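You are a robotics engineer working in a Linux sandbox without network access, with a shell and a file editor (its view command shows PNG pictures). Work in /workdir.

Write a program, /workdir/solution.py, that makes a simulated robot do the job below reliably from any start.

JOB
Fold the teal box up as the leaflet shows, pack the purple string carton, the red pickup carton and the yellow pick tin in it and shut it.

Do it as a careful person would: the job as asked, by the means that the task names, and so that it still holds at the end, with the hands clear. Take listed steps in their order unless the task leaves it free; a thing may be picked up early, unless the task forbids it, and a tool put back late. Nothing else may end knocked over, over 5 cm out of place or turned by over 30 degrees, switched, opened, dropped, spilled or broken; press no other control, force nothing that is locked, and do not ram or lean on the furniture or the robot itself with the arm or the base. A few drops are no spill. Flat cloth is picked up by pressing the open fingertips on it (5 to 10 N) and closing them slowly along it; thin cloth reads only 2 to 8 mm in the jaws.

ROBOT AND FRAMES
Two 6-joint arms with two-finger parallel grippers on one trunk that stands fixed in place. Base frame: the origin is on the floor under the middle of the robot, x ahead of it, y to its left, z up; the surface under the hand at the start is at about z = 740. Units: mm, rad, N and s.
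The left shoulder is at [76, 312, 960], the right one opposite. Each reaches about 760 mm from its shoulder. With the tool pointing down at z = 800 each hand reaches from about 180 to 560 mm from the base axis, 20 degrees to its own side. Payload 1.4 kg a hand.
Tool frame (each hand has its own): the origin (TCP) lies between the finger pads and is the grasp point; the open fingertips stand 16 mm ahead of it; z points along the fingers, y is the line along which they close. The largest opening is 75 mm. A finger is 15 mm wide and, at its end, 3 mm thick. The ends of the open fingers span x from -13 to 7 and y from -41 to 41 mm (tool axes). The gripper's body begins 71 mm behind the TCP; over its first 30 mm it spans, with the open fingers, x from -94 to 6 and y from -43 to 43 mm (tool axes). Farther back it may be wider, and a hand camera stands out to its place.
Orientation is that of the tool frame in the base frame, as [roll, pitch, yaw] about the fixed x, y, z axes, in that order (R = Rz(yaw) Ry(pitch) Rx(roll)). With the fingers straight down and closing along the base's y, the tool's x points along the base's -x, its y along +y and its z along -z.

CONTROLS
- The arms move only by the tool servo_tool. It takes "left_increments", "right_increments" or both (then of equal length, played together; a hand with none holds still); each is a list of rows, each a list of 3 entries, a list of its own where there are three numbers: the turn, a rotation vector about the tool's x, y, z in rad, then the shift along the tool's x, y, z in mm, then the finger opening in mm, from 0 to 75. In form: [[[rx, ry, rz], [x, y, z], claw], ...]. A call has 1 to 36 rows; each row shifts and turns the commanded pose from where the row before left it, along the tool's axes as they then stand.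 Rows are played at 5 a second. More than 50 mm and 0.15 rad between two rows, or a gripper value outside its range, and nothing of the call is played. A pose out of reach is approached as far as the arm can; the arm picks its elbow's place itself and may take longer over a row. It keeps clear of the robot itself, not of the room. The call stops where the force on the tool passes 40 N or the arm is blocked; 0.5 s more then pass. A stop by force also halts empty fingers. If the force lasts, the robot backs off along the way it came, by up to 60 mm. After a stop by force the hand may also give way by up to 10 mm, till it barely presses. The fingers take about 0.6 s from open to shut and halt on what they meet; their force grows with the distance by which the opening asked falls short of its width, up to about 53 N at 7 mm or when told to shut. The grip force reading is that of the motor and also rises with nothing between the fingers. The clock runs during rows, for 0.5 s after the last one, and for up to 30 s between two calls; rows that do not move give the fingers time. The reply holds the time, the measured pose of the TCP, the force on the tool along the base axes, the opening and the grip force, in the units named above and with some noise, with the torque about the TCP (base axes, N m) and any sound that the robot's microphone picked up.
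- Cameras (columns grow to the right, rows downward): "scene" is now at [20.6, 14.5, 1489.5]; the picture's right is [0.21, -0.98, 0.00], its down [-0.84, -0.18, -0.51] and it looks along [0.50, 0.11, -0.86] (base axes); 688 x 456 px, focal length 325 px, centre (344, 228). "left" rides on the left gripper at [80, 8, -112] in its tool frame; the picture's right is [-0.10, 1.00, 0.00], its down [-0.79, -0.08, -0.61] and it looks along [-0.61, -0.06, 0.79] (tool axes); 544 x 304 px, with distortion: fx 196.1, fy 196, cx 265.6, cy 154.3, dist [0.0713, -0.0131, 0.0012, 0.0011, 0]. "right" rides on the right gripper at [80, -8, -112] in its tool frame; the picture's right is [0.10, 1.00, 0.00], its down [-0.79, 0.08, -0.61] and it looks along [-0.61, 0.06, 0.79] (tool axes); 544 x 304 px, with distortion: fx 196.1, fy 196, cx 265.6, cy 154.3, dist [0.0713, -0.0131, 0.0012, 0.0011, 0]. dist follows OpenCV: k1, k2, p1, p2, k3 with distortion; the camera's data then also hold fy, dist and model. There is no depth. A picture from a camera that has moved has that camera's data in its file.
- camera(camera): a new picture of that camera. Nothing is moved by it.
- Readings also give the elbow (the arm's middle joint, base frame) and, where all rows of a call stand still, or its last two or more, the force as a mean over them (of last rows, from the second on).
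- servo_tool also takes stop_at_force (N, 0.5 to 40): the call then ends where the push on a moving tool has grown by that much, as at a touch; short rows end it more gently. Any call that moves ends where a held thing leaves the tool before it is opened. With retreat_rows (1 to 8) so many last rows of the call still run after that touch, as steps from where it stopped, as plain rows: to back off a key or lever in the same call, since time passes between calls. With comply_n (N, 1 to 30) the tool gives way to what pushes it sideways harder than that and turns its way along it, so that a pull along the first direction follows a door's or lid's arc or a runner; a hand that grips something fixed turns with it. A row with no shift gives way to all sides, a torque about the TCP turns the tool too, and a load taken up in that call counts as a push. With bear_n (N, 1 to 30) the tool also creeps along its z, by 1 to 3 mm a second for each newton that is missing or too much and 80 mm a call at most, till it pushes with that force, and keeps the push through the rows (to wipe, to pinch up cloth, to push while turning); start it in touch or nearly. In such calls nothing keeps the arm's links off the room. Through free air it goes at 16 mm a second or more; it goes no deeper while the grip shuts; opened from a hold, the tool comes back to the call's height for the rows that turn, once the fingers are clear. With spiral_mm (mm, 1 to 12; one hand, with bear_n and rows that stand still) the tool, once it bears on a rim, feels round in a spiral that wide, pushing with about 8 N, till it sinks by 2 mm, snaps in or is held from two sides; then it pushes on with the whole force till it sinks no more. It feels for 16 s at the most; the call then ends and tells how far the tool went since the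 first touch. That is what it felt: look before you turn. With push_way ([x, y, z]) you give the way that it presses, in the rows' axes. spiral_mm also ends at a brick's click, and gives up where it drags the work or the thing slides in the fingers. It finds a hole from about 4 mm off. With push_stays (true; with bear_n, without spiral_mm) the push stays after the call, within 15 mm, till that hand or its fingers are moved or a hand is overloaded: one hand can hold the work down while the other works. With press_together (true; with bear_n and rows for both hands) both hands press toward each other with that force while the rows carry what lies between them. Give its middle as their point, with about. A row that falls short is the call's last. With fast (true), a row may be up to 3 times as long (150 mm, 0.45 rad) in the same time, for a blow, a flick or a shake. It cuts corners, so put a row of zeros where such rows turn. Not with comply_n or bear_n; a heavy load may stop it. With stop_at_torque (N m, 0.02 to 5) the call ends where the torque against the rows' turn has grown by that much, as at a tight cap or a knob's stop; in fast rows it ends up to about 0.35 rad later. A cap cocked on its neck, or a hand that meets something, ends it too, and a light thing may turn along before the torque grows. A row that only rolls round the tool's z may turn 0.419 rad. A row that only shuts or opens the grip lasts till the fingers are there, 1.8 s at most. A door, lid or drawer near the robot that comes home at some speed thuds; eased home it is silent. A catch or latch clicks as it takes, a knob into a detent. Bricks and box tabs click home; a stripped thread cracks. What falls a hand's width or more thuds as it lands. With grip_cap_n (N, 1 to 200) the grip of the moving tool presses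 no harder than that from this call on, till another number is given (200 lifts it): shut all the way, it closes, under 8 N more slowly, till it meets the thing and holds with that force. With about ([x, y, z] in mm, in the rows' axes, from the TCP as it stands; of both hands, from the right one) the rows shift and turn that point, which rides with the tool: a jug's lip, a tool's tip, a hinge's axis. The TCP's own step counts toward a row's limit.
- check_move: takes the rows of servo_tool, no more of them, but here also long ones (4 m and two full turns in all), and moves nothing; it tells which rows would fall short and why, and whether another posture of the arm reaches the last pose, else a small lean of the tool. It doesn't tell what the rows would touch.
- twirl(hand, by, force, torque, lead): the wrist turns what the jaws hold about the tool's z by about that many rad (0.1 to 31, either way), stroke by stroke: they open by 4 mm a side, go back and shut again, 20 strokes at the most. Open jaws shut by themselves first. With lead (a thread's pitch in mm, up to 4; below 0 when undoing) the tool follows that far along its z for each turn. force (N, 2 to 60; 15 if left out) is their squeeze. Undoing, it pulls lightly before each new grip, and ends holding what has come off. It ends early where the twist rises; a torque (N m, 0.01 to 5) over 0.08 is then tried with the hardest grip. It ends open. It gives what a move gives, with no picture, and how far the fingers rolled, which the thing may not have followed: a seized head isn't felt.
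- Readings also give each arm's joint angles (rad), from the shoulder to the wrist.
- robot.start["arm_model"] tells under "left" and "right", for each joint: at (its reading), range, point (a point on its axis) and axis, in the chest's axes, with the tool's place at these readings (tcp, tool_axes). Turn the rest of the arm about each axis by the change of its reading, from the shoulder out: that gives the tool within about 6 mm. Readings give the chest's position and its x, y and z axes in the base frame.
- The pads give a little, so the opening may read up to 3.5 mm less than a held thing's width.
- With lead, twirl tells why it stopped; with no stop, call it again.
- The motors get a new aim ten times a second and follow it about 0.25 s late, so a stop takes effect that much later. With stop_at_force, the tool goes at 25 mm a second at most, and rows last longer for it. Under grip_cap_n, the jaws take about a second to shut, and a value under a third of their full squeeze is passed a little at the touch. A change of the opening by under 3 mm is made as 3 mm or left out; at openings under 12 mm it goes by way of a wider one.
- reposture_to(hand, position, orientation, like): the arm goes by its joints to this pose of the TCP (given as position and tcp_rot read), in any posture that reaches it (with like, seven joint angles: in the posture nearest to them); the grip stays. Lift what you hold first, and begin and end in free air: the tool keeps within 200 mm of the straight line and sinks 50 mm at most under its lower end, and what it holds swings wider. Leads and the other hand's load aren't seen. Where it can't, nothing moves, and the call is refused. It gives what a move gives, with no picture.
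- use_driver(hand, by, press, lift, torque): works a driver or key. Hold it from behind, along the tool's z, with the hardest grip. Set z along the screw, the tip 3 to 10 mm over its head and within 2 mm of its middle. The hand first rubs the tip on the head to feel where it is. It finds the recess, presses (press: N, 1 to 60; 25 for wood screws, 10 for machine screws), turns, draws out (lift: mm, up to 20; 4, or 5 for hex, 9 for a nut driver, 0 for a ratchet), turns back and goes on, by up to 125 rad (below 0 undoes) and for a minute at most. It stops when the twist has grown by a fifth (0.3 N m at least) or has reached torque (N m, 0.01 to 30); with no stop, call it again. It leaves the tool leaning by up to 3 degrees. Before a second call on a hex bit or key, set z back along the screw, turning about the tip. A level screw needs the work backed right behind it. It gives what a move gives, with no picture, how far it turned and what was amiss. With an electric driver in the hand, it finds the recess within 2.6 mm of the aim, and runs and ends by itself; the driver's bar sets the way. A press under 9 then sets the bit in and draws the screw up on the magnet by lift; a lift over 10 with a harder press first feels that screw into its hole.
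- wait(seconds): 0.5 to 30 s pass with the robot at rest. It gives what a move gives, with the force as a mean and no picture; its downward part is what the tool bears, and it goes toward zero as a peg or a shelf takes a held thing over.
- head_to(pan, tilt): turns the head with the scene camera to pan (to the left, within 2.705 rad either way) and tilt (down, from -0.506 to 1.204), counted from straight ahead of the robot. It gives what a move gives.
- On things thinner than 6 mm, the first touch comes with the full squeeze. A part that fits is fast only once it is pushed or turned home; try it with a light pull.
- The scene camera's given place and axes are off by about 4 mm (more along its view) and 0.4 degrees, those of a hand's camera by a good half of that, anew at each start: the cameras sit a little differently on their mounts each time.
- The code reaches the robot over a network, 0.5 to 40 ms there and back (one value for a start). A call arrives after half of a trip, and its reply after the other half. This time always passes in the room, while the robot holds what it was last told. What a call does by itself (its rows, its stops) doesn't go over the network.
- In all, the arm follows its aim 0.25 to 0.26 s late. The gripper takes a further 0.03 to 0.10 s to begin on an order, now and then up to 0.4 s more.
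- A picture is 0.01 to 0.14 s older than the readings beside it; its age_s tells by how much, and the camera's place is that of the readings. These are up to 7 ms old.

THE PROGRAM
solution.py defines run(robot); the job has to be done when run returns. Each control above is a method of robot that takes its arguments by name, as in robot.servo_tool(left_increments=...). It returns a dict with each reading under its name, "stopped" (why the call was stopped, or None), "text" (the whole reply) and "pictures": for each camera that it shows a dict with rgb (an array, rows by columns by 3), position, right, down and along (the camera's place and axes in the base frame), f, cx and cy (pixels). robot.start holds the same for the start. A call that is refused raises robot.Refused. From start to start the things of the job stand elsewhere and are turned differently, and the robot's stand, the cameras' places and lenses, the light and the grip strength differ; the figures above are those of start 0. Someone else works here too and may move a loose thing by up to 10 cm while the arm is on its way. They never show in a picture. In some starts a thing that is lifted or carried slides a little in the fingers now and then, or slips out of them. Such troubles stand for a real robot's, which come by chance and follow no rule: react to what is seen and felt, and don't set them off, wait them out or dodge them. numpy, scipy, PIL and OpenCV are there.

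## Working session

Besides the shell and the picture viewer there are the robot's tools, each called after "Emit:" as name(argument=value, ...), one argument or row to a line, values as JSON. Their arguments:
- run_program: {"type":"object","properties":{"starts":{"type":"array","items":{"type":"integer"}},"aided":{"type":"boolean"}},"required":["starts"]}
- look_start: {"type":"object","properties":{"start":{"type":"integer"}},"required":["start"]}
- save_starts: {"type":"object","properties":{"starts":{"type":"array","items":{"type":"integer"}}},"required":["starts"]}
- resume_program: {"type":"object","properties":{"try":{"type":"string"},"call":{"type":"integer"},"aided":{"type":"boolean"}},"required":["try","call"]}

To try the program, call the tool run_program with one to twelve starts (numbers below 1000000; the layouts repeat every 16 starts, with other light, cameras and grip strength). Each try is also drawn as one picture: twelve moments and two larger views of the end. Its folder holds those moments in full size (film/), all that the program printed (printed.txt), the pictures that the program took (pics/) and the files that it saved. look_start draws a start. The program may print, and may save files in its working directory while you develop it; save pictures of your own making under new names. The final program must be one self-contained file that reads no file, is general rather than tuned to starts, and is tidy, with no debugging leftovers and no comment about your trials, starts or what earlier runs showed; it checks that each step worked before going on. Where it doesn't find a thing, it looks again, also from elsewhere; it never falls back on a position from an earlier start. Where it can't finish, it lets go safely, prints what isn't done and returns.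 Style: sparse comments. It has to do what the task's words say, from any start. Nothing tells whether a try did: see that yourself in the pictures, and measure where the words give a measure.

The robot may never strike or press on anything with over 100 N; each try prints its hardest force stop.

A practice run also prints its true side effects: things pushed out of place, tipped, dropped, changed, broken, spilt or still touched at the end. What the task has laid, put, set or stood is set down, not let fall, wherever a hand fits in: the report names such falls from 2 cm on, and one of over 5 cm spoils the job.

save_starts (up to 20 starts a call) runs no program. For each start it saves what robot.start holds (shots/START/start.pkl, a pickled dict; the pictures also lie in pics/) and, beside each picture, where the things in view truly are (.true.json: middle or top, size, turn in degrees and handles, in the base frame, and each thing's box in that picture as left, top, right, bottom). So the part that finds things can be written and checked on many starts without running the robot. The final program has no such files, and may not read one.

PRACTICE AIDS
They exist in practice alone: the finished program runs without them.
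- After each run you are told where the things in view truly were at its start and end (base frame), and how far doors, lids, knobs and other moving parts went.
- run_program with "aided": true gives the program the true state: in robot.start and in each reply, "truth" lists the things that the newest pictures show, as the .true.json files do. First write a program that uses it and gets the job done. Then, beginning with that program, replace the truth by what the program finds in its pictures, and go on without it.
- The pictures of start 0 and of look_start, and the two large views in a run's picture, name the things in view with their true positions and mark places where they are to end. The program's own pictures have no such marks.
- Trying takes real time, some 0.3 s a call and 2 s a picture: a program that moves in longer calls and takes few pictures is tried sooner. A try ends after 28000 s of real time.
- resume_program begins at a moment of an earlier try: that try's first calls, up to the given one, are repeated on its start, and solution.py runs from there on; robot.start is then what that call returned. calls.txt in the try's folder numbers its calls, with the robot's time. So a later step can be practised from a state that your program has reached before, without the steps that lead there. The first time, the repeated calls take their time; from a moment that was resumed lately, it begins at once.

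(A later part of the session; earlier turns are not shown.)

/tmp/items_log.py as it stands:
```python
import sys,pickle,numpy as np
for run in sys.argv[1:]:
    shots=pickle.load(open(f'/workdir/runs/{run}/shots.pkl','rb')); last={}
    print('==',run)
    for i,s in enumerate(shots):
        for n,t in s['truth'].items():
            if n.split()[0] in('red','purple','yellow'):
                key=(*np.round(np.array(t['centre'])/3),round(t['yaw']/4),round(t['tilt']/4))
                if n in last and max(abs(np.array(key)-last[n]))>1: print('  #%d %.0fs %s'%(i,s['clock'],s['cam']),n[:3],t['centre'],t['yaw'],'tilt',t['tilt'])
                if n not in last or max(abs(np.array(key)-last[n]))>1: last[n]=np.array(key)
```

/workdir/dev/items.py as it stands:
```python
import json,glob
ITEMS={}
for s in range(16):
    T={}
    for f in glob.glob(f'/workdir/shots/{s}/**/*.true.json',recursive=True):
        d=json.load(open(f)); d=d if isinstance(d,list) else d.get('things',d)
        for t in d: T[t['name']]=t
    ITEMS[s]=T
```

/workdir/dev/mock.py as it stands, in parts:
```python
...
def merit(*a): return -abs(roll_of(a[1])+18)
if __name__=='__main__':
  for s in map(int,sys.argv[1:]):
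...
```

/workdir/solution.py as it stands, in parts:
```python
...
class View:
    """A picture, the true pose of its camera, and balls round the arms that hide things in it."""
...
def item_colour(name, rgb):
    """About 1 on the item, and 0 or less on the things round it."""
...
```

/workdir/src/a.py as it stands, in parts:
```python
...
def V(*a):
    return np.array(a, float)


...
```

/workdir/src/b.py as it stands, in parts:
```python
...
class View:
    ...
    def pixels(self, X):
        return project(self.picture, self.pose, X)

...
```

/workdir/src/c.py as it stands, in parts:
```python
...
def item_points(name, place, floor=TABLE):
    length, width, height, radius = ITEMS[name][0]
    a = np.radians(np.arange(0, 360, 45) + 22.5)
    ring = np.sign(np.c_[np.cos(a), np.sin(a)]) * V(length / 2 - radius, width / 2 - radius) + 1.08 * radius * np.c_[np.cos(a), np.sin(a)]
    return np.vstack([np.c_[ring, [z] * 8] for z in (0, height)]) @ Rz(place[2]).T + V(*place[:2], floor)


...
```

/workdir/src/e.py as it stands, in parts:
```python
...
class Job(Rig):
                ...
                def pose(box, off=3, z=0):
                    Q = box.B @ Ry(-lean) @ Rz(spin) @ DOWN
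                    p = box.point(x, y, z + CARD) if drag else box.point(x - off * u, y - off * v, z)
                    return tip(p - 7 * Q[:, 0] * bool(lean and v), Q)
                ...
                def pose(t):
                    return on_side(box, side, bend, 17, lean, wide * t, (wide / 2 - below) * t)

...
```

```bash
cd /workdir; d=$(ls -d runs/080*13); awk '/STEP 14/,0' $d/log.txt | cut -c1-230 | head -70
```

```text
STEP 14 fold the front wall | call 165 clock 445.4 real 785
  spot [ 392. -230.    0.] -> None 0.2s
    448 arrange l [-11.4 181.8  15.3] err [  6.1 -12.4  24.4] F [-1.6  2.   4.6] w 7.8
  choose arrange worth 0.16 room 0.20
    451 begin r [ 24.8 -40.   12.1] err [2.8 0.1 2.2] F [ 1.8 -0.2  2.9] w 0.0
    453 fold_front_wall r [ 19.3 -42.4   2.6] err [14.1  6.5 25.9] F [-1.6 -0.4 13.8] w 0.0
      ! ['stopped in row 2 (left hand): the held thing left the tool; ']
    457 fold_front_wall l [ -1.9 135.4  10.6] err [-0.8  6.7 -7.4] F [-1.3  4.2  1.1] w 16.8
    459 fold_front_wall l [ -1.6 135.4  14.4] err [ 0.3 -1.8  9.3] F [0.1 0.6 3.3] w 3.1
    462 fold_front_wall l [ -1.8 144.3   3.5] err [ 20.1 -20.6  37.1] F [ 1.3  3.2 11. ] w 2.3
    470 fold_front_wall l [ -2.3 115.7  52. ] err [ -1.6  30.  -24.9] F [ 0.2  6.1 -2. ] w 2.3
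    473 fold_front_wall l [ -1.9 128.9  33.8] err [-2.   1.  -4.8] F [ 2.1 -2.6 -0.4] w 74.9
    475 fold_front_wall l [  0.1 115.8  41.4] err [0.  2.  0.2] F [-3.5  2.9  2.9] w 74.9
    475 fold_front_wall r [ 17.3 -39.4   2.5] err [14.1 -2.4 26. ] F [ 1.4 -2.6 16.1] w 0.0
    478 fold_front_wall l [-4.  66.8 80.6] err [  8.1  18.6 -22. ] F [-3.1  7.7 -0.1] w 74.9
    479 fold_front_wall l [-5.7 73.6 67.4] err [  5.3  17.4 -18. ] F [-0.4  7.4  1.8] w 44.9
    481 fold_front_wall l [-6.3 70.4 55.1] err [ 9.2 15.9 -1.5] F [-1.4  7.7  3.3] w 42.1
    482 fold_front_wall l [-6.8 69.9 43.1] err [14.9  5.  18.7] F [0.  4.7 6.4] w 42.1
    484 fold_front_wall l [-7.5 71.3 37.1] err [18.1 -2.  32.5] F [-2.   6.6  9.2] w 37.4
      ! ['stopped in row 3 (left hand): the held thing left the tool; ']
    486 fold_front_wall l [-7.5 72.9 30. ] err [18.1 -4.3 31.3] F [-0.7  5.9  8.5] w 32.4
      ! ['stopped in row 3 (left hand): the held thing left the tool; ']
    488 fold_front_wall l [-7.2 75.  27.9] err [18.5 -6.6 34.4] F [-4.7 11.8  9.4] w 26.1
      ! ['stopped in row 3 (left hand): the held thing left the tool; ']
    490 fold_front_wall l [-6.6 78.4 26. ] err [16.6 -6.7 32.4] F [0.4 2.2 9.3] w 19.1
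    491 fold_front_wall l [-6.6 78.2 21.4] err [ 11.2 -15.1  28. ] F [-1.2  4.3  7.1] w 21.4
    492 fold_front_wall l [-7.2 76.6 13.1] err [ 12.8 -17.6  32.4] F [-0.1  1.8  6. ] w 24.6
      ! ['stopped in row 2 (left hand): the force on the tool passed its limit at 40 N (the readings are from after the stop); the commanded pose is now the measured one']
    493 fold_front_wall l [-6.  72.8  5. ] err [0. 0. 0.] F [ 3.9 -5.2 -0.1] w 30.0
  SETBACK Setback('stopped in row 2 (left hand): the force on the tool passed its limit at 40 N (the readings are from after the stop); the commanded pose is now the measured one') ['fold_front_wall', 'go', 'go', 'play'] T[[ 381. 
  RECOVER
    494 let_go r [ 15.3 -31.9   8.6] err [2.  6.5 0.8] F [ 1.3 -0.3  2.1] w 21.8
    495 let_go r [ 15.  -51.1  74.8] err [-0.4  3.8 -5.8] F [-3.4  1.6 -3.8] w 21.8
    499 let_go l [-5.7 70.1  5.5] err [ 0.1 -2.6 -0.1] F [0.5 1.6 0.2] w 52.3
    500 let_go l [-36.5  83.4  62.9] err [ -2.4   5.6 -10.7] F [-0.4  1.3  0.3] w 52.6
  look FAILED #51 T[[288. 468. 934.] 43 tilt 32] fs=89 ns=88 ffe=88 nfe=87 fbe=86 nbe=87 fw=48 wt=9 iw=111 bw=2 lid=2
  RECOVER
  look FAILED #52 T[[288. 468. 934.] 43 tilt 32] fs=89 ns=89 ffe=88 nfe=87 fbe=86 nbe=87 fw=48 wt=9 iw=111 bw=2 lid=2
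  RECOVER
  look FAILED #53 T[[288. 468. 934.] 43 tilt 32] fs=89 ns=89 ffe=88 nfe=87 fbe=86 nbe=87 fw=48 wt=9 iw=112 bw=2 lid=2
  RECOVER
  look FAILED #54 T[[288. 468. 934.] 43 tilt 32] fs=89 ns=89 ffe=88 nfe=87 fbe=86 nbe=87 fw=48 wt=9 iw=112 bw=2 lid=2
GAVE UP the box cannot be made out
```

```bash
cd /workdir; for d in runs/080*; do echo "== $d"; awk '/STEP 14/,/STEP 15/' $d/log.txt | grep "fold_front_wall l" | tail -n 10 | head -8 | awk '{ $2=""; $3=""; print }' | sed -E 's/err \[[^]]*\] //' | cut -c1-70 | tr '\n' '|' | sed -E 's/ +/ /g'; echo; done
```

```text
== runs/080_start0
472 [-9.7 78. 27.7] F [ 0.6 2.9 11.6] w 19.5|473 [-8.3 78.4 23.8] F [-0.5 1.3 6.7] w 21.3|475 [-8.1 76.4 10.2] F [-1.9 4. 6. ] w 26.4|476 [-8.7 74.5 2.4] F [-2.4 4.7 6.7] w 30.6|479 [-7.7 74.9 5.2] F [-9.3 12.9 0.6] w 28.8|480 [-5.5 78.2 5.7] F [ 7.3 -9.3 0. ] w 24.3|481 [-6.9 81.3 6.1] F [ 2.8 -2.6 -0.2] w 16.2|482 [-7.5 88.9 5.9] F [ 2.4 -5.9 1.5] w 9.0|
== runs/080_start12
443 [-9.3 79. 22. ] F [-2.3 5.9 8.6] w 21.4|444 [-10. 78.9 11.9] F [-1.8 2.1 4.1] w 24.4|446 [-11. 79.9 4.3] F [-0. 1.3 4.6] w 26.1|447 [-11.4 80.6 3.5] F [-2.5 4.5 7.7] w 30.0|449 [-8.5 75.9 5.7] F [0.1 0.8 0.4] w 30.4|451 [-6.5 80.4 7.6] F [-2. 1.7 -0.9] w 21.8|453 [-5.8 84.7 7.4] F [ 2.3 -4. -0.3] w 14.9|454 [-6.2 90.3 7.4] F [ 0.9 -2.2 -0.4] w 8.9|
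== runs/080_start13
479 [-5.7 73.6 67.4] F [-0.4 7.4 1.8] w 44.9|481 [-6.3 70.4 55.1] F [-1.4 7.7 3.3] w 42.1|482 [-6.8 69.9 43.1] F [0. 4.7 6.4] w 42.1|484 [-7.5 71.3 37.1] F [-2. 6.6 9.2] w 37.4|486 [-7.5 72.9 30. ] F [-0.7 5.9 8.5] w 32.4|488 [-7.2 75. 27.9] F [-4.7 11.8 9.4] w 26.1|490 [-6.6 78.4 26. ] F [0.4 2.2 9.3] w 19.1|491 [-6.6 78.2 21.4] F [-1.2 4.3 7.1] w 21.4|
== runs/080_start15
480 [-5.9 76.9 25.7] F [-0.6 4.3 8.2] w 18.4|482 [-9.2 75.5 14.7] F [-1.7 2.6 4.7] w 23.0|483 [-9.8 76.1 4.1] F [-1.3 2.9 3.5] w 26.4|485 [-10. 76.8 3.6] F [-2.3 2.8 6.6] w 29.6|486 [-7.3 73. 6.1] F [-2. 2.6 0.2] w 29.8|489 [-5.4 78.2 10.8] F [ 4.2 -5.1 -0.6] w 21.6|491 [-4.4 81.7 10.3] F [-0.8 -0.1 0.8] w 13.6|492 [-5.8 85.6 11.1] F [ 12.3 -15.1 -0.1] w 9.4|
== runs/080_start2
551 [-7.8 79.9 26.6] F [-6.4 14.6 9.5] w 18.4|553 [-6.5 79.5 23.2] F [-1.1 4.9 6.5] w 21.9|554 [-7. 77.7 11.5] F [0.1 1.4 6.7] w 25.3|555 [-8.1 75.4 2.3] F [-1.5 3.3 7. ] w 30.6|557 [-6.6 75.4 5.6] F [-1.6 3.9 0.5] w 30.2|558 [-6. 78.7 5.5] F [ 2.4 -3.7 0.8] w 23.2|559 [-6. 81.9 5.4] F [ 1.7 -2. 0.3] w 16.5|560 [-5.3 87.7 6.2] F [ 9.1 -16.3 -0.2] w 9.4|
== runs/080_start25
484 [-6.9 78.3 27.8] F [-3.6 8.5 8.5] w 19.1|485 [-6.4 78. 22.8] F [-2.2 4.9 6.3] w 21.2|487 [-6.6 77.3 13.5] F [-5.2 7.7 6.9] w 24.8|488 [-8.1 74.9 3.6] F [-1.5 3.4 7. ] w 30.1|490 [-6.5 74.1 5.3] F [-1. 3. 0.3] w 30.2|491 [-5.9 78.4 6. ] F [-1.8 2.4 1. ] w 22.9|492 [-6.2 81.4 6.3] F [ 2.3 -4.2 -0.5] w 15.8|494 [-6.6 87.6 6.2] F [ 2.8 -4.7 0.2] w 9.5|
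== runs/080_start27
532 [-7.3 78.6 31.2] F [-1.8 3.8 12.2] w 18.4|534 [-6.1 78.1 26.9] F [-2.2 3.5 7.2] w 21.8|535 [-6.4 76.5 17. ] F [-1.6 4.2 8.1] w 25.2|536 [-7.3 74.4 5.4] F [-2.4 4.7 6.8] w 30.2|538 [-5.4 73.3 9.6] F [ 10.2 -12.9 0.1] w 31.2|539 [-4.7 77.5 8.6] F [ 1.5 -3.3 0.3] w 24.0|541 [-5. 81.2 8.6] F [ 2.3 -2.9 0.2] w 16.6|542 [-5.9 88.8 8.7] F [ 3.5 -4. 1.7] w 9.0|
== runs/080_start3
486 [-4.9 78.5 27.5] F [ 1.4 -1.5 6. ] w 19.5|487 [-5.2 77.9 21.6] F [-2.6 4.9 6.8] w 21.7|489 [-9.1 76. 3.4] F [-0.8 3.2 4.4] w 27.0|490 [-9.2 76.5 2.8] F [-1.7 4.9 6.4] w 29.8|492 [-6.8 75.2 6.3] F [-0.5 1.2 1.3] w 30.1|493 [-7. 78.1 6. ] F [ 1.1 -1.5 0.8] w 23.2|494 [-6.7 81.8 6.2] F [ 1.1 -3.6 0.4] w 16.4|496 [-6.9 87.2 6.3] F [-0.3 -0.5 0.5] w 9.3|
== runs/080_start4
486 [-10.9 76.3 16.8] F [-1.3 3.6 6.8] w 22.0|487 [-10.3 77.6 17.6] F [-0.5 3.2 6.7] w 21.3|489 [-11.5 78.6 4.6] F [ 4.5 -6.1 5. ] w 25.5|490 [-11. 77.7 3.8] F [-2.8 3.7 6.5] w 29.7|492 [-8.9 74.3 7.1] F [ 0.9 -0.3 0.9] w 29.7|493 [-8.2 79. 6.6] F [ 3.1 -3. 0.5] w 21.0|495 [-7.7 83.1 7.4] F [ 6. -8.8 -0.6] w 13.3|496 [-8.3 89.8 7.2] F [ 2.4 -4.6 1. ] w 9.1|
== runs/080_start5
532 [-9.4 78.1 22.6] F [1.3 2.6 8.2] w 20.8|534 [-9.5 79.3 16.8] F [-1.4 3.1 4.6] w 22.3|536 [-10.9 78.9 1.6] F [-2.2 2.4 3.4] w 26.5|537 [-11. 78.9 1.1] F [-3.1 5.7 5.1] w 30.4|538 [-8.9 75.5 3.8] F [-3.7 3.4 -0.7] w 30.2|540 [-8.6 79.4 3.9] F [ 2.1 -3.2 0.8] w 22.9|541 [-8.2 82.7 3.7] F [ 1.6 -2.8 0.2] w 16.0|542 [-8.9 89.1 4. ] F [ 0.4 -1.1 0.7] w 9.1|
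== runs/080_start6
460 [-9.5 79.9 29.2] F [ 0.9 2.8 10.3] w 17.9|461 [-8.1 79.4 24.7] F [-1.5 3.2 6.5] w 21.4|463 [-7.4 78.1 15.1] F [-0.3 1.2 7.6] w 25.0|464 [-8. 76.2 2.1] F [ 1.3 -2.4 7. ] w 30.0|466 [-6.7 75.5 4.2] F [ 2.2 -2.4 0.1] w 30.3|467 [-7.8 78.7 4.7] F [ 2.2 -3.8 -0.6] w 23.0|468 [-7.4 82.7 4.9] F [ 3.1 -6.7 0. ] w 15.2|469 [-7.9 88.5 5.7] F [ 8.9 -17.5 -0.6] w 9.1|
== runs/080_start8
457 [-6.9 78.6 27.7] F [ 2.2 1.1 10.3] w 17.6|458 [-7.8 77.1 19.1] F [-2.8 4.1 5.9] w 22.7|459 [-7.8 75.8 10.1] F [-1.8 2.3 6.6] w 26.2|460 [-7.8 74.2 4.3] F [-3. 4.1 6.7] w 30.1|462 [-6.3 73.3 6.4] F [-2.9 4.4 0.2] w 30.4|464 [-6.4 77. 7. ] F [-0.4 0.9 0.2] w 22.7|465 [-6.8 80.6 7.3] F [ 2.2 -1.5 0.3] w 15.0|466 [-6.9 86.8 7.4] F [ 4.7 -7.8 1.2] w 9.0|
```

```bash
cd /workdir; grep -h -B3 -A12 "slipped" runs/080_start25/log.txt runs/080_start3/log.txt runs/079_start7/log.txt runs/076_start8/log.txt| grep -E "pack l|SETBACK|left the tool|heard" | cut -c1-170; python3 /tmp/items_log.py 080_start25 080_start3 079_start7 076_start8 080_start5 2>&1 | cut -c1-100
```

```text
    792 pack l [ 60.5 370.4   6.1] err [-1.6 -1.2 -0.9] F [-5.7 -1.8  0.1] w 45.7
      ! ['stopped in row 4 (left hand): the held thing left the tool; ']
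    798 pack l [-46.2  23.   79.9] err [-2.3 -0.9  1.7] F [ 1.7 -0.4 -0.1] w 0.0
  SETBACK Setback('the yellow pick tin has slipped out') ['pack', 'require'] T[[ 406. -122.  741.] -21 tilt 0] fs=90 ns=89 ffe=90 nfe=90 fbe=87 nbe=87 fw=90 wt=84 iw=95 b
    820 pack l [ 50.1 369.8  13.8] err [1.6 2.5 6.9] F [-4.3 -0.8  0. ] w 45.2
    824 pack l [-45.1  24.3  78.3] err [-1.1  0.3  0.1] F [-9.2  6.8 -0.7] w 45.2
    826 pack l [-43.2  22.7  17.5] err [ 0.8 -1.2  7.3] F [ 1.6 -2.7  2.4] w 45.2
    770 pack l [-204.5   96.6    5.4] err [ 0.3 -2.6 -1.6] F [0.6 0.2 1.8] w 45.9
      ! ['stopped in row 5 (left hand): the held thing left the tool; ']
    775 pack l [37.7 25.5 78.8] err [-3.3 -0.4  0.6] F [-0.3 -0.3  0.3] w 0.0
  SETBACK Setback('the red pickup carton has slipped out') ['pack', 'require'] T[[ 404. -125.  741.] -20 tilt 0] fs=90 ns=90 ffe=90 nfe=90 fbe=87 nbe=87 fw=90 wt=84 iw=95
  SETBACK Setback('stopped in row 6 (left hand): the force on the tool passed its limit at 40 N (the readings are from after the stop); the commanded pose is now the meas
    783 pack l [-176.5  309.5    7.4] err [0.3 1.4 0.5] F [ 0.6 -0.6 -0.3] w 45.9
      ! ['stopped in row 5 (left hand): the held thing left the tool; ']
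    788 pack l [40.8 27.  80.3] err [-0.3  1.   2. ] F [-3.9  1.8 -1.1] w 0.0
  SETBACK Setback('the red pickup carton has slipped out') ['pack', 'require'] T[[ 412. -121.  741.] -20 tilt 0] fs=90 ns=90 ffe=90 nfe=90 fbe=87 nbe=87 fw=90 wt=87 iw=92
    808 pack l [-184.4  306.1    5.8] err [ 0.4 -0.9 -1.2] F [-1.3  0.3  0.4] w 45.9
    813 pack l [36.8 28.4 74.4] err [-4.   2.2 -3.9] F [ 6.5 -4.5 -0.5] w 45.9
    815 pack l [37.1 26.8  8.2] err [-3.8  0.6 -2. ] F [ 1.1 -1.3 -0.2] w 45.9
    823 pack l [-15.3 245.3   6.4] err [-0.3 -0.4 -0.6] F [-1.2 -0.2  0.6] w 53.7
      ! ['stopped in row 6 (left hand): the held thing left the tool; ']
    828 pack l [  0.4 -50.   82.3] err [0.4 1.2 4.2] F [ 9.1 -5.5  0.2] w 0.0
  SETBACK Setback('the purple string carton has slipped out') ['pack', 'require'] T[[ 434. -111.  741.] -23 tilt 0] fs=90 ns=90 ffe=90 nfe=90 fbe=87 nbe=86 fw=90 wt=88 iw
    851 pack l [-38.1 241.4  10.6] err [ 1.  -0.1  3.7] F [-2.6 -0.8  1.2] w 53.7
    855 pack l [ -1.7 -50.8  77.7] err [-1.6  0.1 -0.5] F [-2.7  2.3 -0.8] w 53.7
    857 pack l [ -1.6 -51.2  14.9] err [-1.5 -0.2  4.7] F [-0.9  0.7  1.5] w 53.7
    858 pack l [  0.2 -51.8  13.5] err [ 0.2 -0.8  3.3] F [-2.5  1.6  1. ] w 63.8
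== 080_start25
  #70 752s scene pur [376.0, -169.0, 753.0] -21.0 tilt 0
  #75 778s scene red [446.0, -112.0, 756.0] -21.0 tilt 0
  #80 805s scene yel [583.0, 205.0, 749.0] 103.0 tilt 0
  #84 835s scene yel [371.0, -89.0, 752.0] 160.0 tilt 0
  #86 846s scene pur [412.0, -171.0, 753.0] -5.0 tilt 0
  #86 846s scene red [462.0, -96.0, 756.0] -5.0 tilt 0
  #86 846s scene yel [384.0, -95.0, 752.0] 177.0 tilt 0
== 080_start3
  #72 757s scene pur [377.0, -171.0, 753.0] 159.0 tilt 0
  #77 783s scene red [238.0, 51.0, 753.0] 68.0 tilt 0
  #85 838s scene red [444.0, -114.0, 756.0] 159.0 tilt 0
  #90 868s scene yel [368.0, -88.0, 752.0] 159.0 tilt 0
  #92 879s scene pur [408.0, -190.0, 753.0] 175.0 tilt 0
  #92 879s scene red [457.0, -116.0, 756.0] 175.0 tilt 0
  #92 879s scene yel [376.0, -112.0, 752.0] 176.0 tilt 0
== 079_start7
  #69 743s scene pur [428.0, 124.0, 750.0] 60.0 tilt 0
  #73 770s scene pur [397.0, -167.0, 753.0] -21.0 tilt 0
  #78 795s scene red [348.0, 231.0, 753.0] 72.0 tilt 0
  #82 822s scene red [459.0, -110.0, 756.0] -19.0 tilt 0
  #87 851s scene yel [380.0, -86.0, 752.0] -20.0 tilt 0
  #89 862s scene pur [430.0, -162.0, 753.0] -5.0 tilt 0
  #89 862s scene red [473.0, -91.0, 756.0] -4.0 tilt 0
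  #89 862s scene yel [391.0, -90.0, 752.0] -4.0 tilt 0
  #105 933s scene red [474.0, -95.0, 756.0] -4.0 tilt 0
== 076_start8
  #78 835s scene pur [494.0, 127.0, 750.0] -97.0 tilt 0
  #82 865s scene pur [411.0, -157.0, 753.0] -24.0 tilt 0
  #87 894s scene red [478.0, -101.0, 756.0] -23.0 tilt 0
  #92 920s scene yel [405.0, -75.0, 752.0] 157.0 tilt 0
  #94 931s scene pur [420.0, -174.0, 753.0] -4.0 tilt 0
  #94 931s scene red [464.0, -99.0, 756.0] -3.0 tilt 0
  #94 931s scene yel [387.0, -100.0, 752.0] 176.0 tilt 0
  #95 978s scene pur [416.0, -157.0, 753.0] -6.0 tilt 0
  #95 978s scene red [464.0, -84.0, 756.0] -6.0 tilt 0
  #95 978s scene yel [386.0, -80.0, 752.0] 174.0 tilt 0
== 080_start5
  #74 796s scene pur [377.0, -202.0, 753.0] -19.0 tilt 0
  #79 821s scene red [421.0, -119.0, 766.0] -11.0 tilt 90
```

```bash
cd /workdir; awk '/STEP 24/,/STEP 25/' runs/080_start4/log.txt | cut -c1-150; python3 /tmp/items_log.py 080_start4; cat /tmp/t5.py; cat dev/sub.py; cat mock.sh; grep -n "pack\|find\|items" dev/mock*.py | cut -c1-200
```

```text
STEP 24 pack the yellow pick tin | call 314 clock 791.7 real 1476
  look #82 792s trust 0.78 [ 384.9 -169.8  -20.6] roll -0  | T[[ 382. -168.  741.] -20 tilt 0] fs=90 ns=90 ffe=90 nfe=90 fbe=87 nbe=87 fw=90 wt=83 iw=
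  choose bring_in_reach worth 0.10 room 0.20
  choose pack worth 0.10 room 0.20
  SETBACK Setback('the yellow pick tin is not where it was') ['pack', 'require'] T[[ 382. -168.  741.] -20 tilt 0] fs=90 ns=90 ffe=90 nfe=90 fbe=87 nb
  RECOVER
    800 let_go l [147.2 289.2  73.5] err [ 0.1  0.4 -0.5] F [ 0.2  1.  -0.1] w 74.5
    801 let_go l [111.  291.2 134.7] err [ 2.3 -0.6 -0.1] F [10.9 -0.2 -0.8] w 74.5
  look #85 805s trust 0.78 [ 384.9 -169.7  -20.6] roll -0  | T[[ 382. -168.  741.] -20 tilt 0] fs=90 ns=90 ffe=90 nfe=90 fbe=87 nbe=87 fw=90 wt=83 iw=
  look #86 805s trust 0.78 [ 384.9 -169.7  -20.6] roll -0  | T[[ 382. -168.  741.] -20 tilt 0] fs=90 ns=90 ffe=90 nfe=90 fbe=87 nbe=87 fw=90 wt=83 iw=
  choose bring_in_reach worth 0.10 room 0.20
  choose pack worth 0.10 room 0.20
  SETBACK Setback('the yellow pick tin is not where it was') ['pack', 'require'] T[[ 382. -168.  741.] -20 tilt 0] fs=90 ns=90 ffe=90 nfe=90 fbe=87 nb
  RECOVER
    813 let_go l [144.7 288.3  68.8] err [-1.3  0.6 -2.2] F [ 1.9 -0.  -0.9] w 74.5
    814 let_go l [107.1 290.3 131.1] err [-0.7 -0.7 -0.9] F [ 8.1 -0.   0.2] w 74.5
  look #89 818s trust 0.78 [ 385.  -169.7  -20.7] roll -0  | T[[ 382. -168.  741.] -20 tilt 0] fs=90 ns=90 ffe=90 nfe=90 fbe=87 nbe=87 fw=90 wt=83 iw=
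  look #90 818s trust 0.78 [ 384.9 -169.7  -20.7] roll -0  | T[[ 382. -168.  741.] -20 tilt 0] fs=90 ns=90 ffe=90 nfe=90 fbe=87 nbe=87 fw=90 wt=83 iw=
  choose bring_in_reach worth 0.10 room 0.20
  choose pack worth 0.10 room 0.20
  choose pack worth 0.10 room 0.20
    828 begin l [170.2 282.6  10.2] err [-2.2  0.1  3.2] F [-4.   0.7  1.1] w 74.9
    830 pack l [170.6 282.5   9.3] err [-1.8  0.   2.3] F [-5.1  0.5  0. ] w 59.8
    834 pack l [-47.2  25.4  76.1] err [-3.1  1.4 -2. ] F [-1.8  0.9 -0.1] w 59.8
    836 pack l [-45.5  23.6  13.5] err [-1.4 -0.1  3.4] F [ 0.4 -0.7  1.1] w 59.8
    837 pack l [-45.   24.7  12.6] err [-1.   0.9  2.4] F [-0.8  0.9  0.1] w 70.0
    838 pack l [-44.9  25.7  75.3] err [-0.8  1.7 -2.9] F [ 0.3  0.8 -1.7] w 70.0
  look #93 844s trust 0.77 [ 384.9 -169.6  -20.6] roll -0  | T[[ 382. -168.  741.] -20 tilt 0] fs=90 ns=90 ffe=90 nfe=90 fbe=87 nbe=87 fw=90 wt=83 iw=
STEP 25 shut the lid | call 344 clock 844.2 real 1553
== 080_start4
  #73 750s scene pur [368.0, -216.0, 753.0] -21.0 tilt 0
  #77 766s scene red [401.0, 77.0, 753.0] -76.0 tilt 0
  #80 792s scene red [427.0, -154.0, 756.0] -21.0 tilt 0
  #93 844s scene yel [352.0, -132.0, 752.0] 67.0 tilt 0
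  #95 855s scene pur [415.0, -188.0, 753.0] -5.0 tilt 0
  #95 855s scene red [455.0, -112.0, 756.0] -5.0 tilt 0
  #95 855s scene yel [377.0, -111.0, 752.0] 83.0 tilt 0
  #96 858s scene pur [424.0, -178.0, 753.0] -3.0 tilt 0
  #96 858s scene red [462.0, -100.0, 756.0] -4.0 tilt 0
  #96 858s scene yel [384.0, -101.0, 752.0] 84.0 tilt 0
import sys, pickle, cv2, numpy as np
sys.path.insert(0,'/workdir')
from solution import *
out=[]
for run, ids, crease, true in (('079_start4',(42,43),'near front ear',87),('079_start8',(52,53),'near back ear',87),('079_start12',(59,60),'near wing',91)):
    shots = pickle.load(open(f'/workdir/runs/{run}/shots.pkl','rb'))
    views=[View({**s['pic'],'rgb':cv2.imdecode(s['pic']['rgb'],1)}, s['pose'], s['balls']) for s in (shots[i] for i in ids)]
    box=Box(*shots[ids[1]+1]['box'])
    print(run, box.place, box.angles[crease])
    for v in views:
        print(' '.join('%d:%.0f/%.0f'%(a,*v.support(box.but({crease:a}),[crease])) for a in (-15,0,3,15,30,48,60,75,81,87,91,96,102)))
        print(' '.join('%d:%.0f'%(a,merit([v],box.but({crease:a}))) for a in (-15,0,3,15,30,48,60,75,81,87,91,96,102)))
        im=np.ascontiguousarray(v.picture['rgb'][...,::-1]); k,X,u,n,st=v.edges(box.but({crease:true}))
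        if im.shape[1]>600:
            c=v.pixels(box.point(-60,0 if 'ear' in crease else -130,40)[None])[0].astype(int); x0,y0=c[0]-90,c[1]-76; z=3
            im=cv2.resize(np.pad(im,((100,100),(100,100),(0,0)))[y0+100:y0+252,x0+100:x0+280],None,fx=z,fy=z,interpolation=cv2.INTER_CUBIC)
        else: x0=y0=0; z=1.5; im=cv2.resize(im,None,fx=z,fy=z)
        for p,kk in zip(u,k): cv2.circle(im,(int((p[0]-x0+.5)*z),int((p[1]-y0+.5)*z)),1,(0,0,255) if PANELS[RIM_PANEL[kk]]==crease else (0,255,255),-1)
        out.append(im)
cv2.imwrite('/tmp/crops.png',cv2.resize(np.vstack([np.hstack(out[i:i+2]) for i in (0,2,4)]),None,fx=0.9,fy=0.9))
def sub(f,*pairs):
    f='/workdir/'+(f if '/' in f else 'src/'+f+'.py'); s=open(f).read()
    for a,b in zip(pairs[::2],pairs[1::2]):
        assert s.count(a)==1,(f,a,s.count(a)); s=s.replace(a,b)
    open(f,'w').write(s)
def cut(f,a,b,new):
    f='/workdir/src/'+f+'.py'; s=open(f).read(); i=s.index(a); j=s.index(b,i); open(f,'w').write(s[:i]+new+s[j:])
cd /workdir; (python3 dev/mock.py 0 1 2 3 4 5 6 7 > /tmp/m1.txt 2>&1 &  python3 dev/mock.py 8 9 10 11 12 13 14 15 > /tmp/m2.txt 2>&1; wait); cat /tmp/m1.txt /tmp/m2.txt | awk '/===/{s=$3} /FAIL|@|Error|margin| r0.0[0-6]/{print s": "$0}' | cut -c1-${1:-190}
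dev/mock.py:4:from items import ITEMS as TRUE
dev/mock.py:15:        self.T={n:V(*t['centre'][:2],t['yaw']) for n,t in TRUE[s].items() if n in ITEMS or n=='teal box'}
dev/mock.py:19:        for arm,path in rows.items():
dev/mock.py:30:        self.items={n:p for n,p in self.T.items() if n in ITEMS}
dev/mock.py:39:    def find(self,name): return self.T[name]
dev/mock.py:54:            for arm,pose in st.items():
dev/mock.py:61:    def pack(self,name):
dev/mock.py:62:        global find_item
dev/mock.py:63:        find_item=lambda *a,**k:self.T[name]
dev/mock.py:64:        super().pack(name)
```

```bash
cd /workdir; cat > /tmp/t6.py <<'E'
import sys, pickle, cv2, numpy as np
sys.path.insert(0,'/workdir')
from solution import *
def load(run):
    return pickle.load(open(f'/workdir/runs/{run}/shots.pkl','rb'))
def view(s): return View({**s['pic'],'rgb':cv2.imdecode(s['pic']['rgb'],1)}, s['pose'], s['balls'])
if __name__=='__main__':
    s=load('080_start4'); a=[view(s[i]) for i in (84,92)]
    ims=[v.picture['rgb'][...,::-1] for v in a]
    m=[np.clip(item_colour('yellow',v.rgb),0,1)[...,None].repeat(3,2)*255 for v in a]
    s5=view(load('080_start5')[79]); s6=view(load('080_start6')[83])
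    c=[cv2.resize(v.picture['rgb'][150:302,230:502,::-1],None,fx=2,fy=2,interpolation=cv2.INTER_CUBIC) for v in (s5,s6)]
    cv2.imwrite('/tmp/crops.png',np.vstack([np.hstack(ims),np.hstack(m),np.hstack(c)]))
    print([x['cam'] for x in s[82:94]])
E
python3 /tmp/t6.py; sed -n 1,80p dev/mock.py
```

```text
['scene', 'scene', 'left', 'scene', 'scene', 'scene', 'left', 'scene', 'scene', 'scene', 'left', 'scene']
# dry run of all plans: python3 dev/mock.py START...
import sys,os,pickle,time,traceback; os.chdir('/tmp'); sys.path.insert(0,'/workdir/dev')
os.environ['OMP_NUM_THREADS']='1'; os.environ['OPENBLAS_NUM_THREADS']='1'
from items import ITEMS as TRUE
exec(''.join(open(f'/workdir/src/{n}.py').read() for n in 'abcde'))
np.set_printoptions(suppress=True,precision=1,linewidth=220)
EDGE={3:200,6:200,8:350,**dict.fromkeys((2,5,7,11,12,13,14),250),**dict.fromkeys((0,1,4,9,10,15),300)}
def require(c,o): pass
class R:
    class Refused(Exception): pass
    def head_to(self,**k): return None
class Mock(Job):
    def __init__(self,s):
        r=R(); r.start=pickle.load(open(f'/workdir/shots/{s}/start.pkl','rb')); super().__init__(r); self.s=s; self.clock=0; self.notes=[]
        self.T={n:V(*t['centre'][:2],t['yaw']) for n,t in TRUE[s].items() if n in ITEMS or n=='teal box'}
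    def take(self,r): pass
    def wait(self,s): self.clock+=s
    def play(self,rows,options):
        for arm,path in rows.items():
            *arm.aim,arm.grip=path[-1]; arm.read=tuple(arm.aim); arm.width=max(arm.grip,3)
            if self.holding and self.holding[0]=='front wall' and arm is self.left: arm.width=8.5
            m=min(arm.joints(*p[:2])[1] for p in path); tr=min(arm.body(arm.joints(*p[:2])[0],p[2])[1] for p in path)
            if m<0.01 or tr<0: self.notes.append('%s %s margin %.2f trunk %.0f'%([f.name for f in traceback.extract_stack()][-3],arm.name,m,tr))
        self.clock+=len(path)/5+.5
        return {}
    def check_grip(self,arm,layers=1): arm.width=3 if layers==1 else 8.5
    def survey(self):
        for arm in self.arms: self.park(arm)
        b=self.T['teal box']; self.box=Box(np.zeros(3),np.eye(3)).placed(b[0],b[1],b[2]%360-180); self.near=EDGE[self.s]; self.end=self.box.cloud()[:,1].min(); self.leaflet=V(self.near+385,b[1]+240)
        self.items={n:p for n,p in self.T.items() if n in ITEMS}
    def hold_blank(self,elevation=50):
        self.holding='inner wall'; return lambda box,press=0: tip(box.point(-10,175,22),box.B@Rx(elevation-90)@DOWN)
    def calibrate(self,arm,count): pass
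    def view(self,c): return None
    def look(self,*a,lifted=False,faith=0):
        self.doubts={}
        if not lifted: self.box=self.box.level()
        return [None]
    def find(self,name): return self.T[name]
    def spot(self,home,*a):
        t=time.process_time(); p=super().spot(home,*a); self.notes.append('spot %s %.1fs'%(p,time.process_time()-t)); return p
    def choose(self,options,held=(),floor=-9.):
        w,p=super().choose(options,held,floor); who=[f.name for f in traceback.extract_stack()][-2]
        if who not in('spot','worth','hold_room','let_go','lock_front_wall') and p:
            r=self.room(p,held); self.notes.append('%s w%.2f r%.2f'%(who,w,r)+(' '+self.why(p,held) if r<.05 else ''))
        return w,p
    def plan_nudge(self,goal):
        way,p=super().plan_nudge(goal); self.notes[-1:]=['%s'%(way[-1].place.round(),)]; return way,p
    def why(self,plan,held):
        out=[]; now=dict(held)
        for i,move in enumerate(plan):
          for k,st in enumerate(self.stations([move],now)):
            B=[]
            for arm,pose in st.items():
                q,m=arm.joints(*arm.read_of(*pose[:2])); b,tr=arm.body(q,pose[2]); B.append(b)
                j=np.minimum(q-arm.LIMITS[:,0],arm.LIMITS[:,1]-q).argmin()+1
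                out+=[(v,f'{n}:{arm.name[0]}@{i}.{k}') for n,v in ((f'J{j}',m),('trunk',tr/100),('wall',self.leaflet_gap(b)/100),('item',self.item_gap(b+V(0,0,.6*max(0,TABLE-tip_of(pose)[2]),0))/100))]
            if len(B)==2: out+=[((np.linalg.norm(B[0][-1]-B[1][-1])-185)/100,f'wrists@{i}.{k}'),((gap(*B)-15)/100,f'arms@{i}.{k}')]
          now=st
        return min(out)[1]
    def pack(self,name):
        global find_item
        find_item=lambda *a,**k:self.T[name]
        super().pack(name)
def merit(*a): return -abs(roll_of(a[1])+18)
if __name__=='__main__':
  for s in map(int,sys.argv[1:]):
    j=Mock(s); print('=== start',s,'edge',EDGE[s],j.T['teal box'])
    for k,(what,step) in list(enumerate(j.steps()))[:int(os.environ.get('LAST',99))]:
        t=time.process_time()
        try: step()
        except Exception as e: j.notes.append('FAIL '+repr(e)+str([(f.name,f.lineno) for f in traceback.extract_tb(e.__traceback__)][1:]))
        if j.notes: print(k,what[:22],'| %.0fs cpu %.0f |'%(j.clock,time.process_time()-t),j.box.place.round(),'; '.join(j.notes),flush=True)
        j.notes=[][ WARN:0@0.488] global loadsave.cpp:1063 imwrite_ Unsupported depth image for selected encoder is fallbacked to CV_8U.
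```

View /tmp/crops.png

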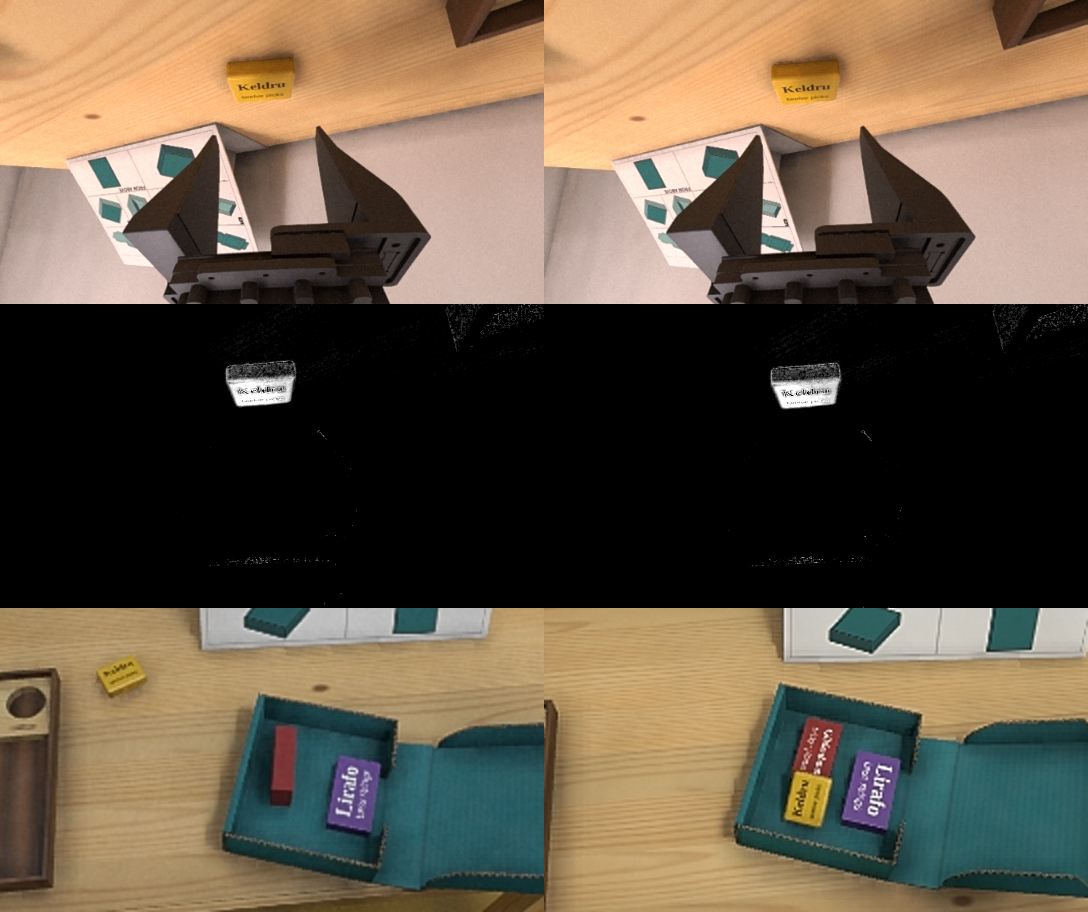

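```bash
cd /workdir; cat > /tmp/t7.py <<'E'
import sys,glob; sys.path.insert(0,'/tmp')
from t6 import *
D=[]
for d in sorted(glob.glob('/workdir/runs/0[78][0-9]_*')):
    run=d.split('/')[-1]
    if run<'076': continue
    try: S=load(run)
    except Exception: continue
    last=None
    for i,s in enumerate(S):
        if s['cam']=='left' and s['clock']>600:
            for k in (i-1,i): D.append((run,k,{q:S[k][q] for q in('cam','pic','pose','balls','truth','box','fresh')}))
pickle.dump(D,open('/tmp/itemviews.pkl','wb')); print(len(D),sorted({d[0] for d in D}))
for run,k,s in D:
    if s['cam']!='left': continue
    v=view(s); t=s['truth'].get('yellow pick tin')
    if not t: continue
    P=item_points('yellow pick tin',V(*t['centre'][:2],t['yaw']),t['centre'][2]-9)
    if np.linalg.norm(P.mean(0)-v.pose[0])>260: continue
    u=v.pixels(P); m=np.zeros(v.teal.shape,np.uint8); cv2.fillConvexPoly(m,cv2.convexHull(np.rint(u).astype(int)),1)
    a=cv2.erode(m,np.ones((9,9)))>0; b=(cv2.dilate(m,np.ones((41,41)))>0)&(cv2.dilate(m,np.ones((13,13)))==0)
    if a.sum()<300: continue
    r,g,bl=np.moveaxis(cv2.GaussianBlur(v.rgb,(0,0),.7)+6,-1,0)
    f=lambda x,w,q:np.percentile(x[w],q).round(2)
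    print(run,k,'tin sat',*f((g-bl)/g,a,(10,50)),'g/r',*f(g/r,a,(5,50)),'| round sat',*f((g-bl)/g,b,(50,99)),'g/r',*f(g/r,b,(1,50)),'rgb',np.median(v.rgb[b],0))
E
python3 /tmp/t7.py | cut -c1-200
```

```text
178 ['076_start1', '076_start8', '077_start1', '077_start11', '077_start4', '077_start5', '077_start9', '079_start1', '079_start10', '079_start13', '079_start14', '079_start5', '079_start6', '079_star
076_start1 82 tin sat 0.5 0.63 g/r 0.68 0.77 | round sat 0.35 0.39 g/r 0.76 0.78 rgb [227. 176. 112.]
076_start1 86 tin sat 0.52 0.64 g/r 0.68 0.77 | round sat 0.34 0.38 g/r 0.75 0.79 rgb [200. 157. 104.]
076_start1 90 tin sat 0.51 0.64 g/r 0.68 0.76 | round sat 0.34 0.37 g/r 0.75 0.79 rgb [197. 154. 101.]
076_start1 94 tin sat 0.51 0.64 g/r 0.68 0.76 | round sat 0.34 0.38 g/r 0.75 0.79 rgb [183.5 143.   95. ]
076_start8 91 tin sat 0.36 0.56 g/r 0.68 0.77 | round sat 0.34 0.65 g/r 0.72 0.81 rgb [174. 141.  90.]
077_start1 82 tin sat 0.51 0.64 g/r 0.69 0.77 | round sat 0.35 0.4 g/r 0.76 0.78 rgb [216. 168. 106.]
077_start11 78 tin sat 0.55 0.64 g/r 0.72 0.83 | round sat 0.27 0.31 g/r 0.83 0.85 rgb [210. 178. 128.]
077_start11 88 tin sat 0.5 0.64 g/r 0.72 0.83 | round sat 0.27 0.32 g/r 0.81 0.85 rgb [164. 139.  98.]
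077_start11 92 tin sat 0.53 0.61 g/r 0.73 0.82 | round sat 0.27 0.31 g/r 0.8 0.85 rgb [162. 140. 100.]
077_start4 94 tin sat 0.58 0.67 g/r 0.62 0.68 | round sat 0.32 0.36 g/r 0.71 0.74 rgb [227. 165. 109.]
077_start5 100 tin sat 0.54 0.61 g/r 0.72 0.84 | round sat 0.28 0.31 g/r 0.81 0.85 rgb [183. 156. 110.]
077_start9 74 tin sat 0.56 0.65 g/r 0.64 0.75 | round sat 0.32 0.36 g/r 0.7 0.77 rgb [185. 141.  93.]
077_start9 84 tin sat 0.52 0.64 g/r 0.65 0.75 | round sat 0.33 0.37 g/r 0.72 0.77 rgb [173. 133.  89.]
079_start1 77 tin sat 0.5 0.65 g/r 0.69 0.77 | round sat 0.35 0.45 g/r 0.76 0.78 rgb [219. 169. 107.]
079_start10 80 tin sat 0.54 0.65 g/r 0.74 0.82 | round sat 0.31 0.34 g/r 0.81 0.83 rgb [198. 164. 112.]
079_start13 81 tin sat 0.5 0.62 g/r 0.68 0.79 | round sat 0.29 0.34 g/r 0.76 0.81 rgb [195. 156. 109.]
079_start14 67 tin sat 0.57 0.66 g/r 0.69 0.78 | round sat 0.33 0.36 g/r 0.77 0.8 rgb [198. 160. 106.]
079_start14 77 tin sat 0.58 0.65 g/r 0.68 0.77 | round sat 0.33 0.36 g/r 0.76 0.8 rgb [176. 143.  95.]
079_start5 82 tin sat 0.54 0.61 g/r 0.72 0.84 | round sat 0.28 0.31 g/r 0.81 0.85 rgb [178. 152. 107.]
079_start6 75 tin sat 0.57 0.7 g/r 0.77 0.78 | round sat 0.32 0.35 g/r 0.66 0.79 rgb [217. 171. 117.]
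079_start6 85 tin sat 0.56 0.68 g/r 0.72 0.78 | round sat 0.33 0.36 g/r 0.76 0.79 rgb [187. 150.  99.]
079_start7 86 tin sat 0.34 0.61 g/r 0.66 0.79 | round sat 0.28 0.49 g/r 0.78 0.8 rgb [223. 177. 125.]
080_start0 70 tin sat 0.57 0.63 g/r 0.65 0.8 | round sat 0.31 0.35 g/r 0.72 0.81 rgb [189. 156. 106.]
080_start0 80 tin sat 0.5 0.67 g/r 0.71 0.79 | round sat 0.33 0.36 g/r 0.78 0.81 rgb [170. 138.  91.]
080_start12 66 tin sat 0.53 0.65 g/r 0.73 0.81 | round sat 0.29 0.33 g/r 0.81 0.83 rgb [197. 163. 114.]
080_start12 76 tin sat 0.54 0.63 g/r 0.73 0.81 | round sat 0.29 0.32 g/r 0.79 0.83 rgb [165. 138.  96.]
080_start15 79 tin sat 0.53 0.61 g/r 0.71 0.8 | round sat 0.3 0.33 g/r 0.78 0.82 rgb [150. 122.  83.]Traceback (most recent call last):
  File "/tmp/t7.py", line 25, in <module>
    print(run,k,'tin sat',*f((g-bl)/g,a,(10,50)),'g/r',*f(g/r,a,(5,50)),'| round sat',*f((g-bl)/g,b,(50,99)),'g/r',*f(g/r,b,(1,50)),'rgb',np.median(v.rgb[b],0))
                                                                                       ~^^^^^^^^^^^^^^^^^^^^
  File "/tmp/t7.py", line 24, in <lambda>
    f=lambda x,w,q:np.percentile(x[w],q).round(2)
                   ~~~~~~~~~~~~~^^^^^^^^
    return _quantile_unchecked(
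        a, q, axis, out, overwrite_input, method, keepdims, weights)
    return _ureduce(a,
                    func=_quantile_ureduce_func,
    ...<5 lines>...
                    overwrite_input=overwrite_input,
                    method=method)
    r = func(a, **kwargs)
    result = _quantile(arr,
                       quantiles=q,
    ...<2 lines>...
                       out=out,
                       weights=wgt)
    slices_having_nans = np.isnan(arr[-1, ...])
                                  ~~~^^^^^^^^^
IndexError: index -1 is out of bounds for axis 0 with size 0
```

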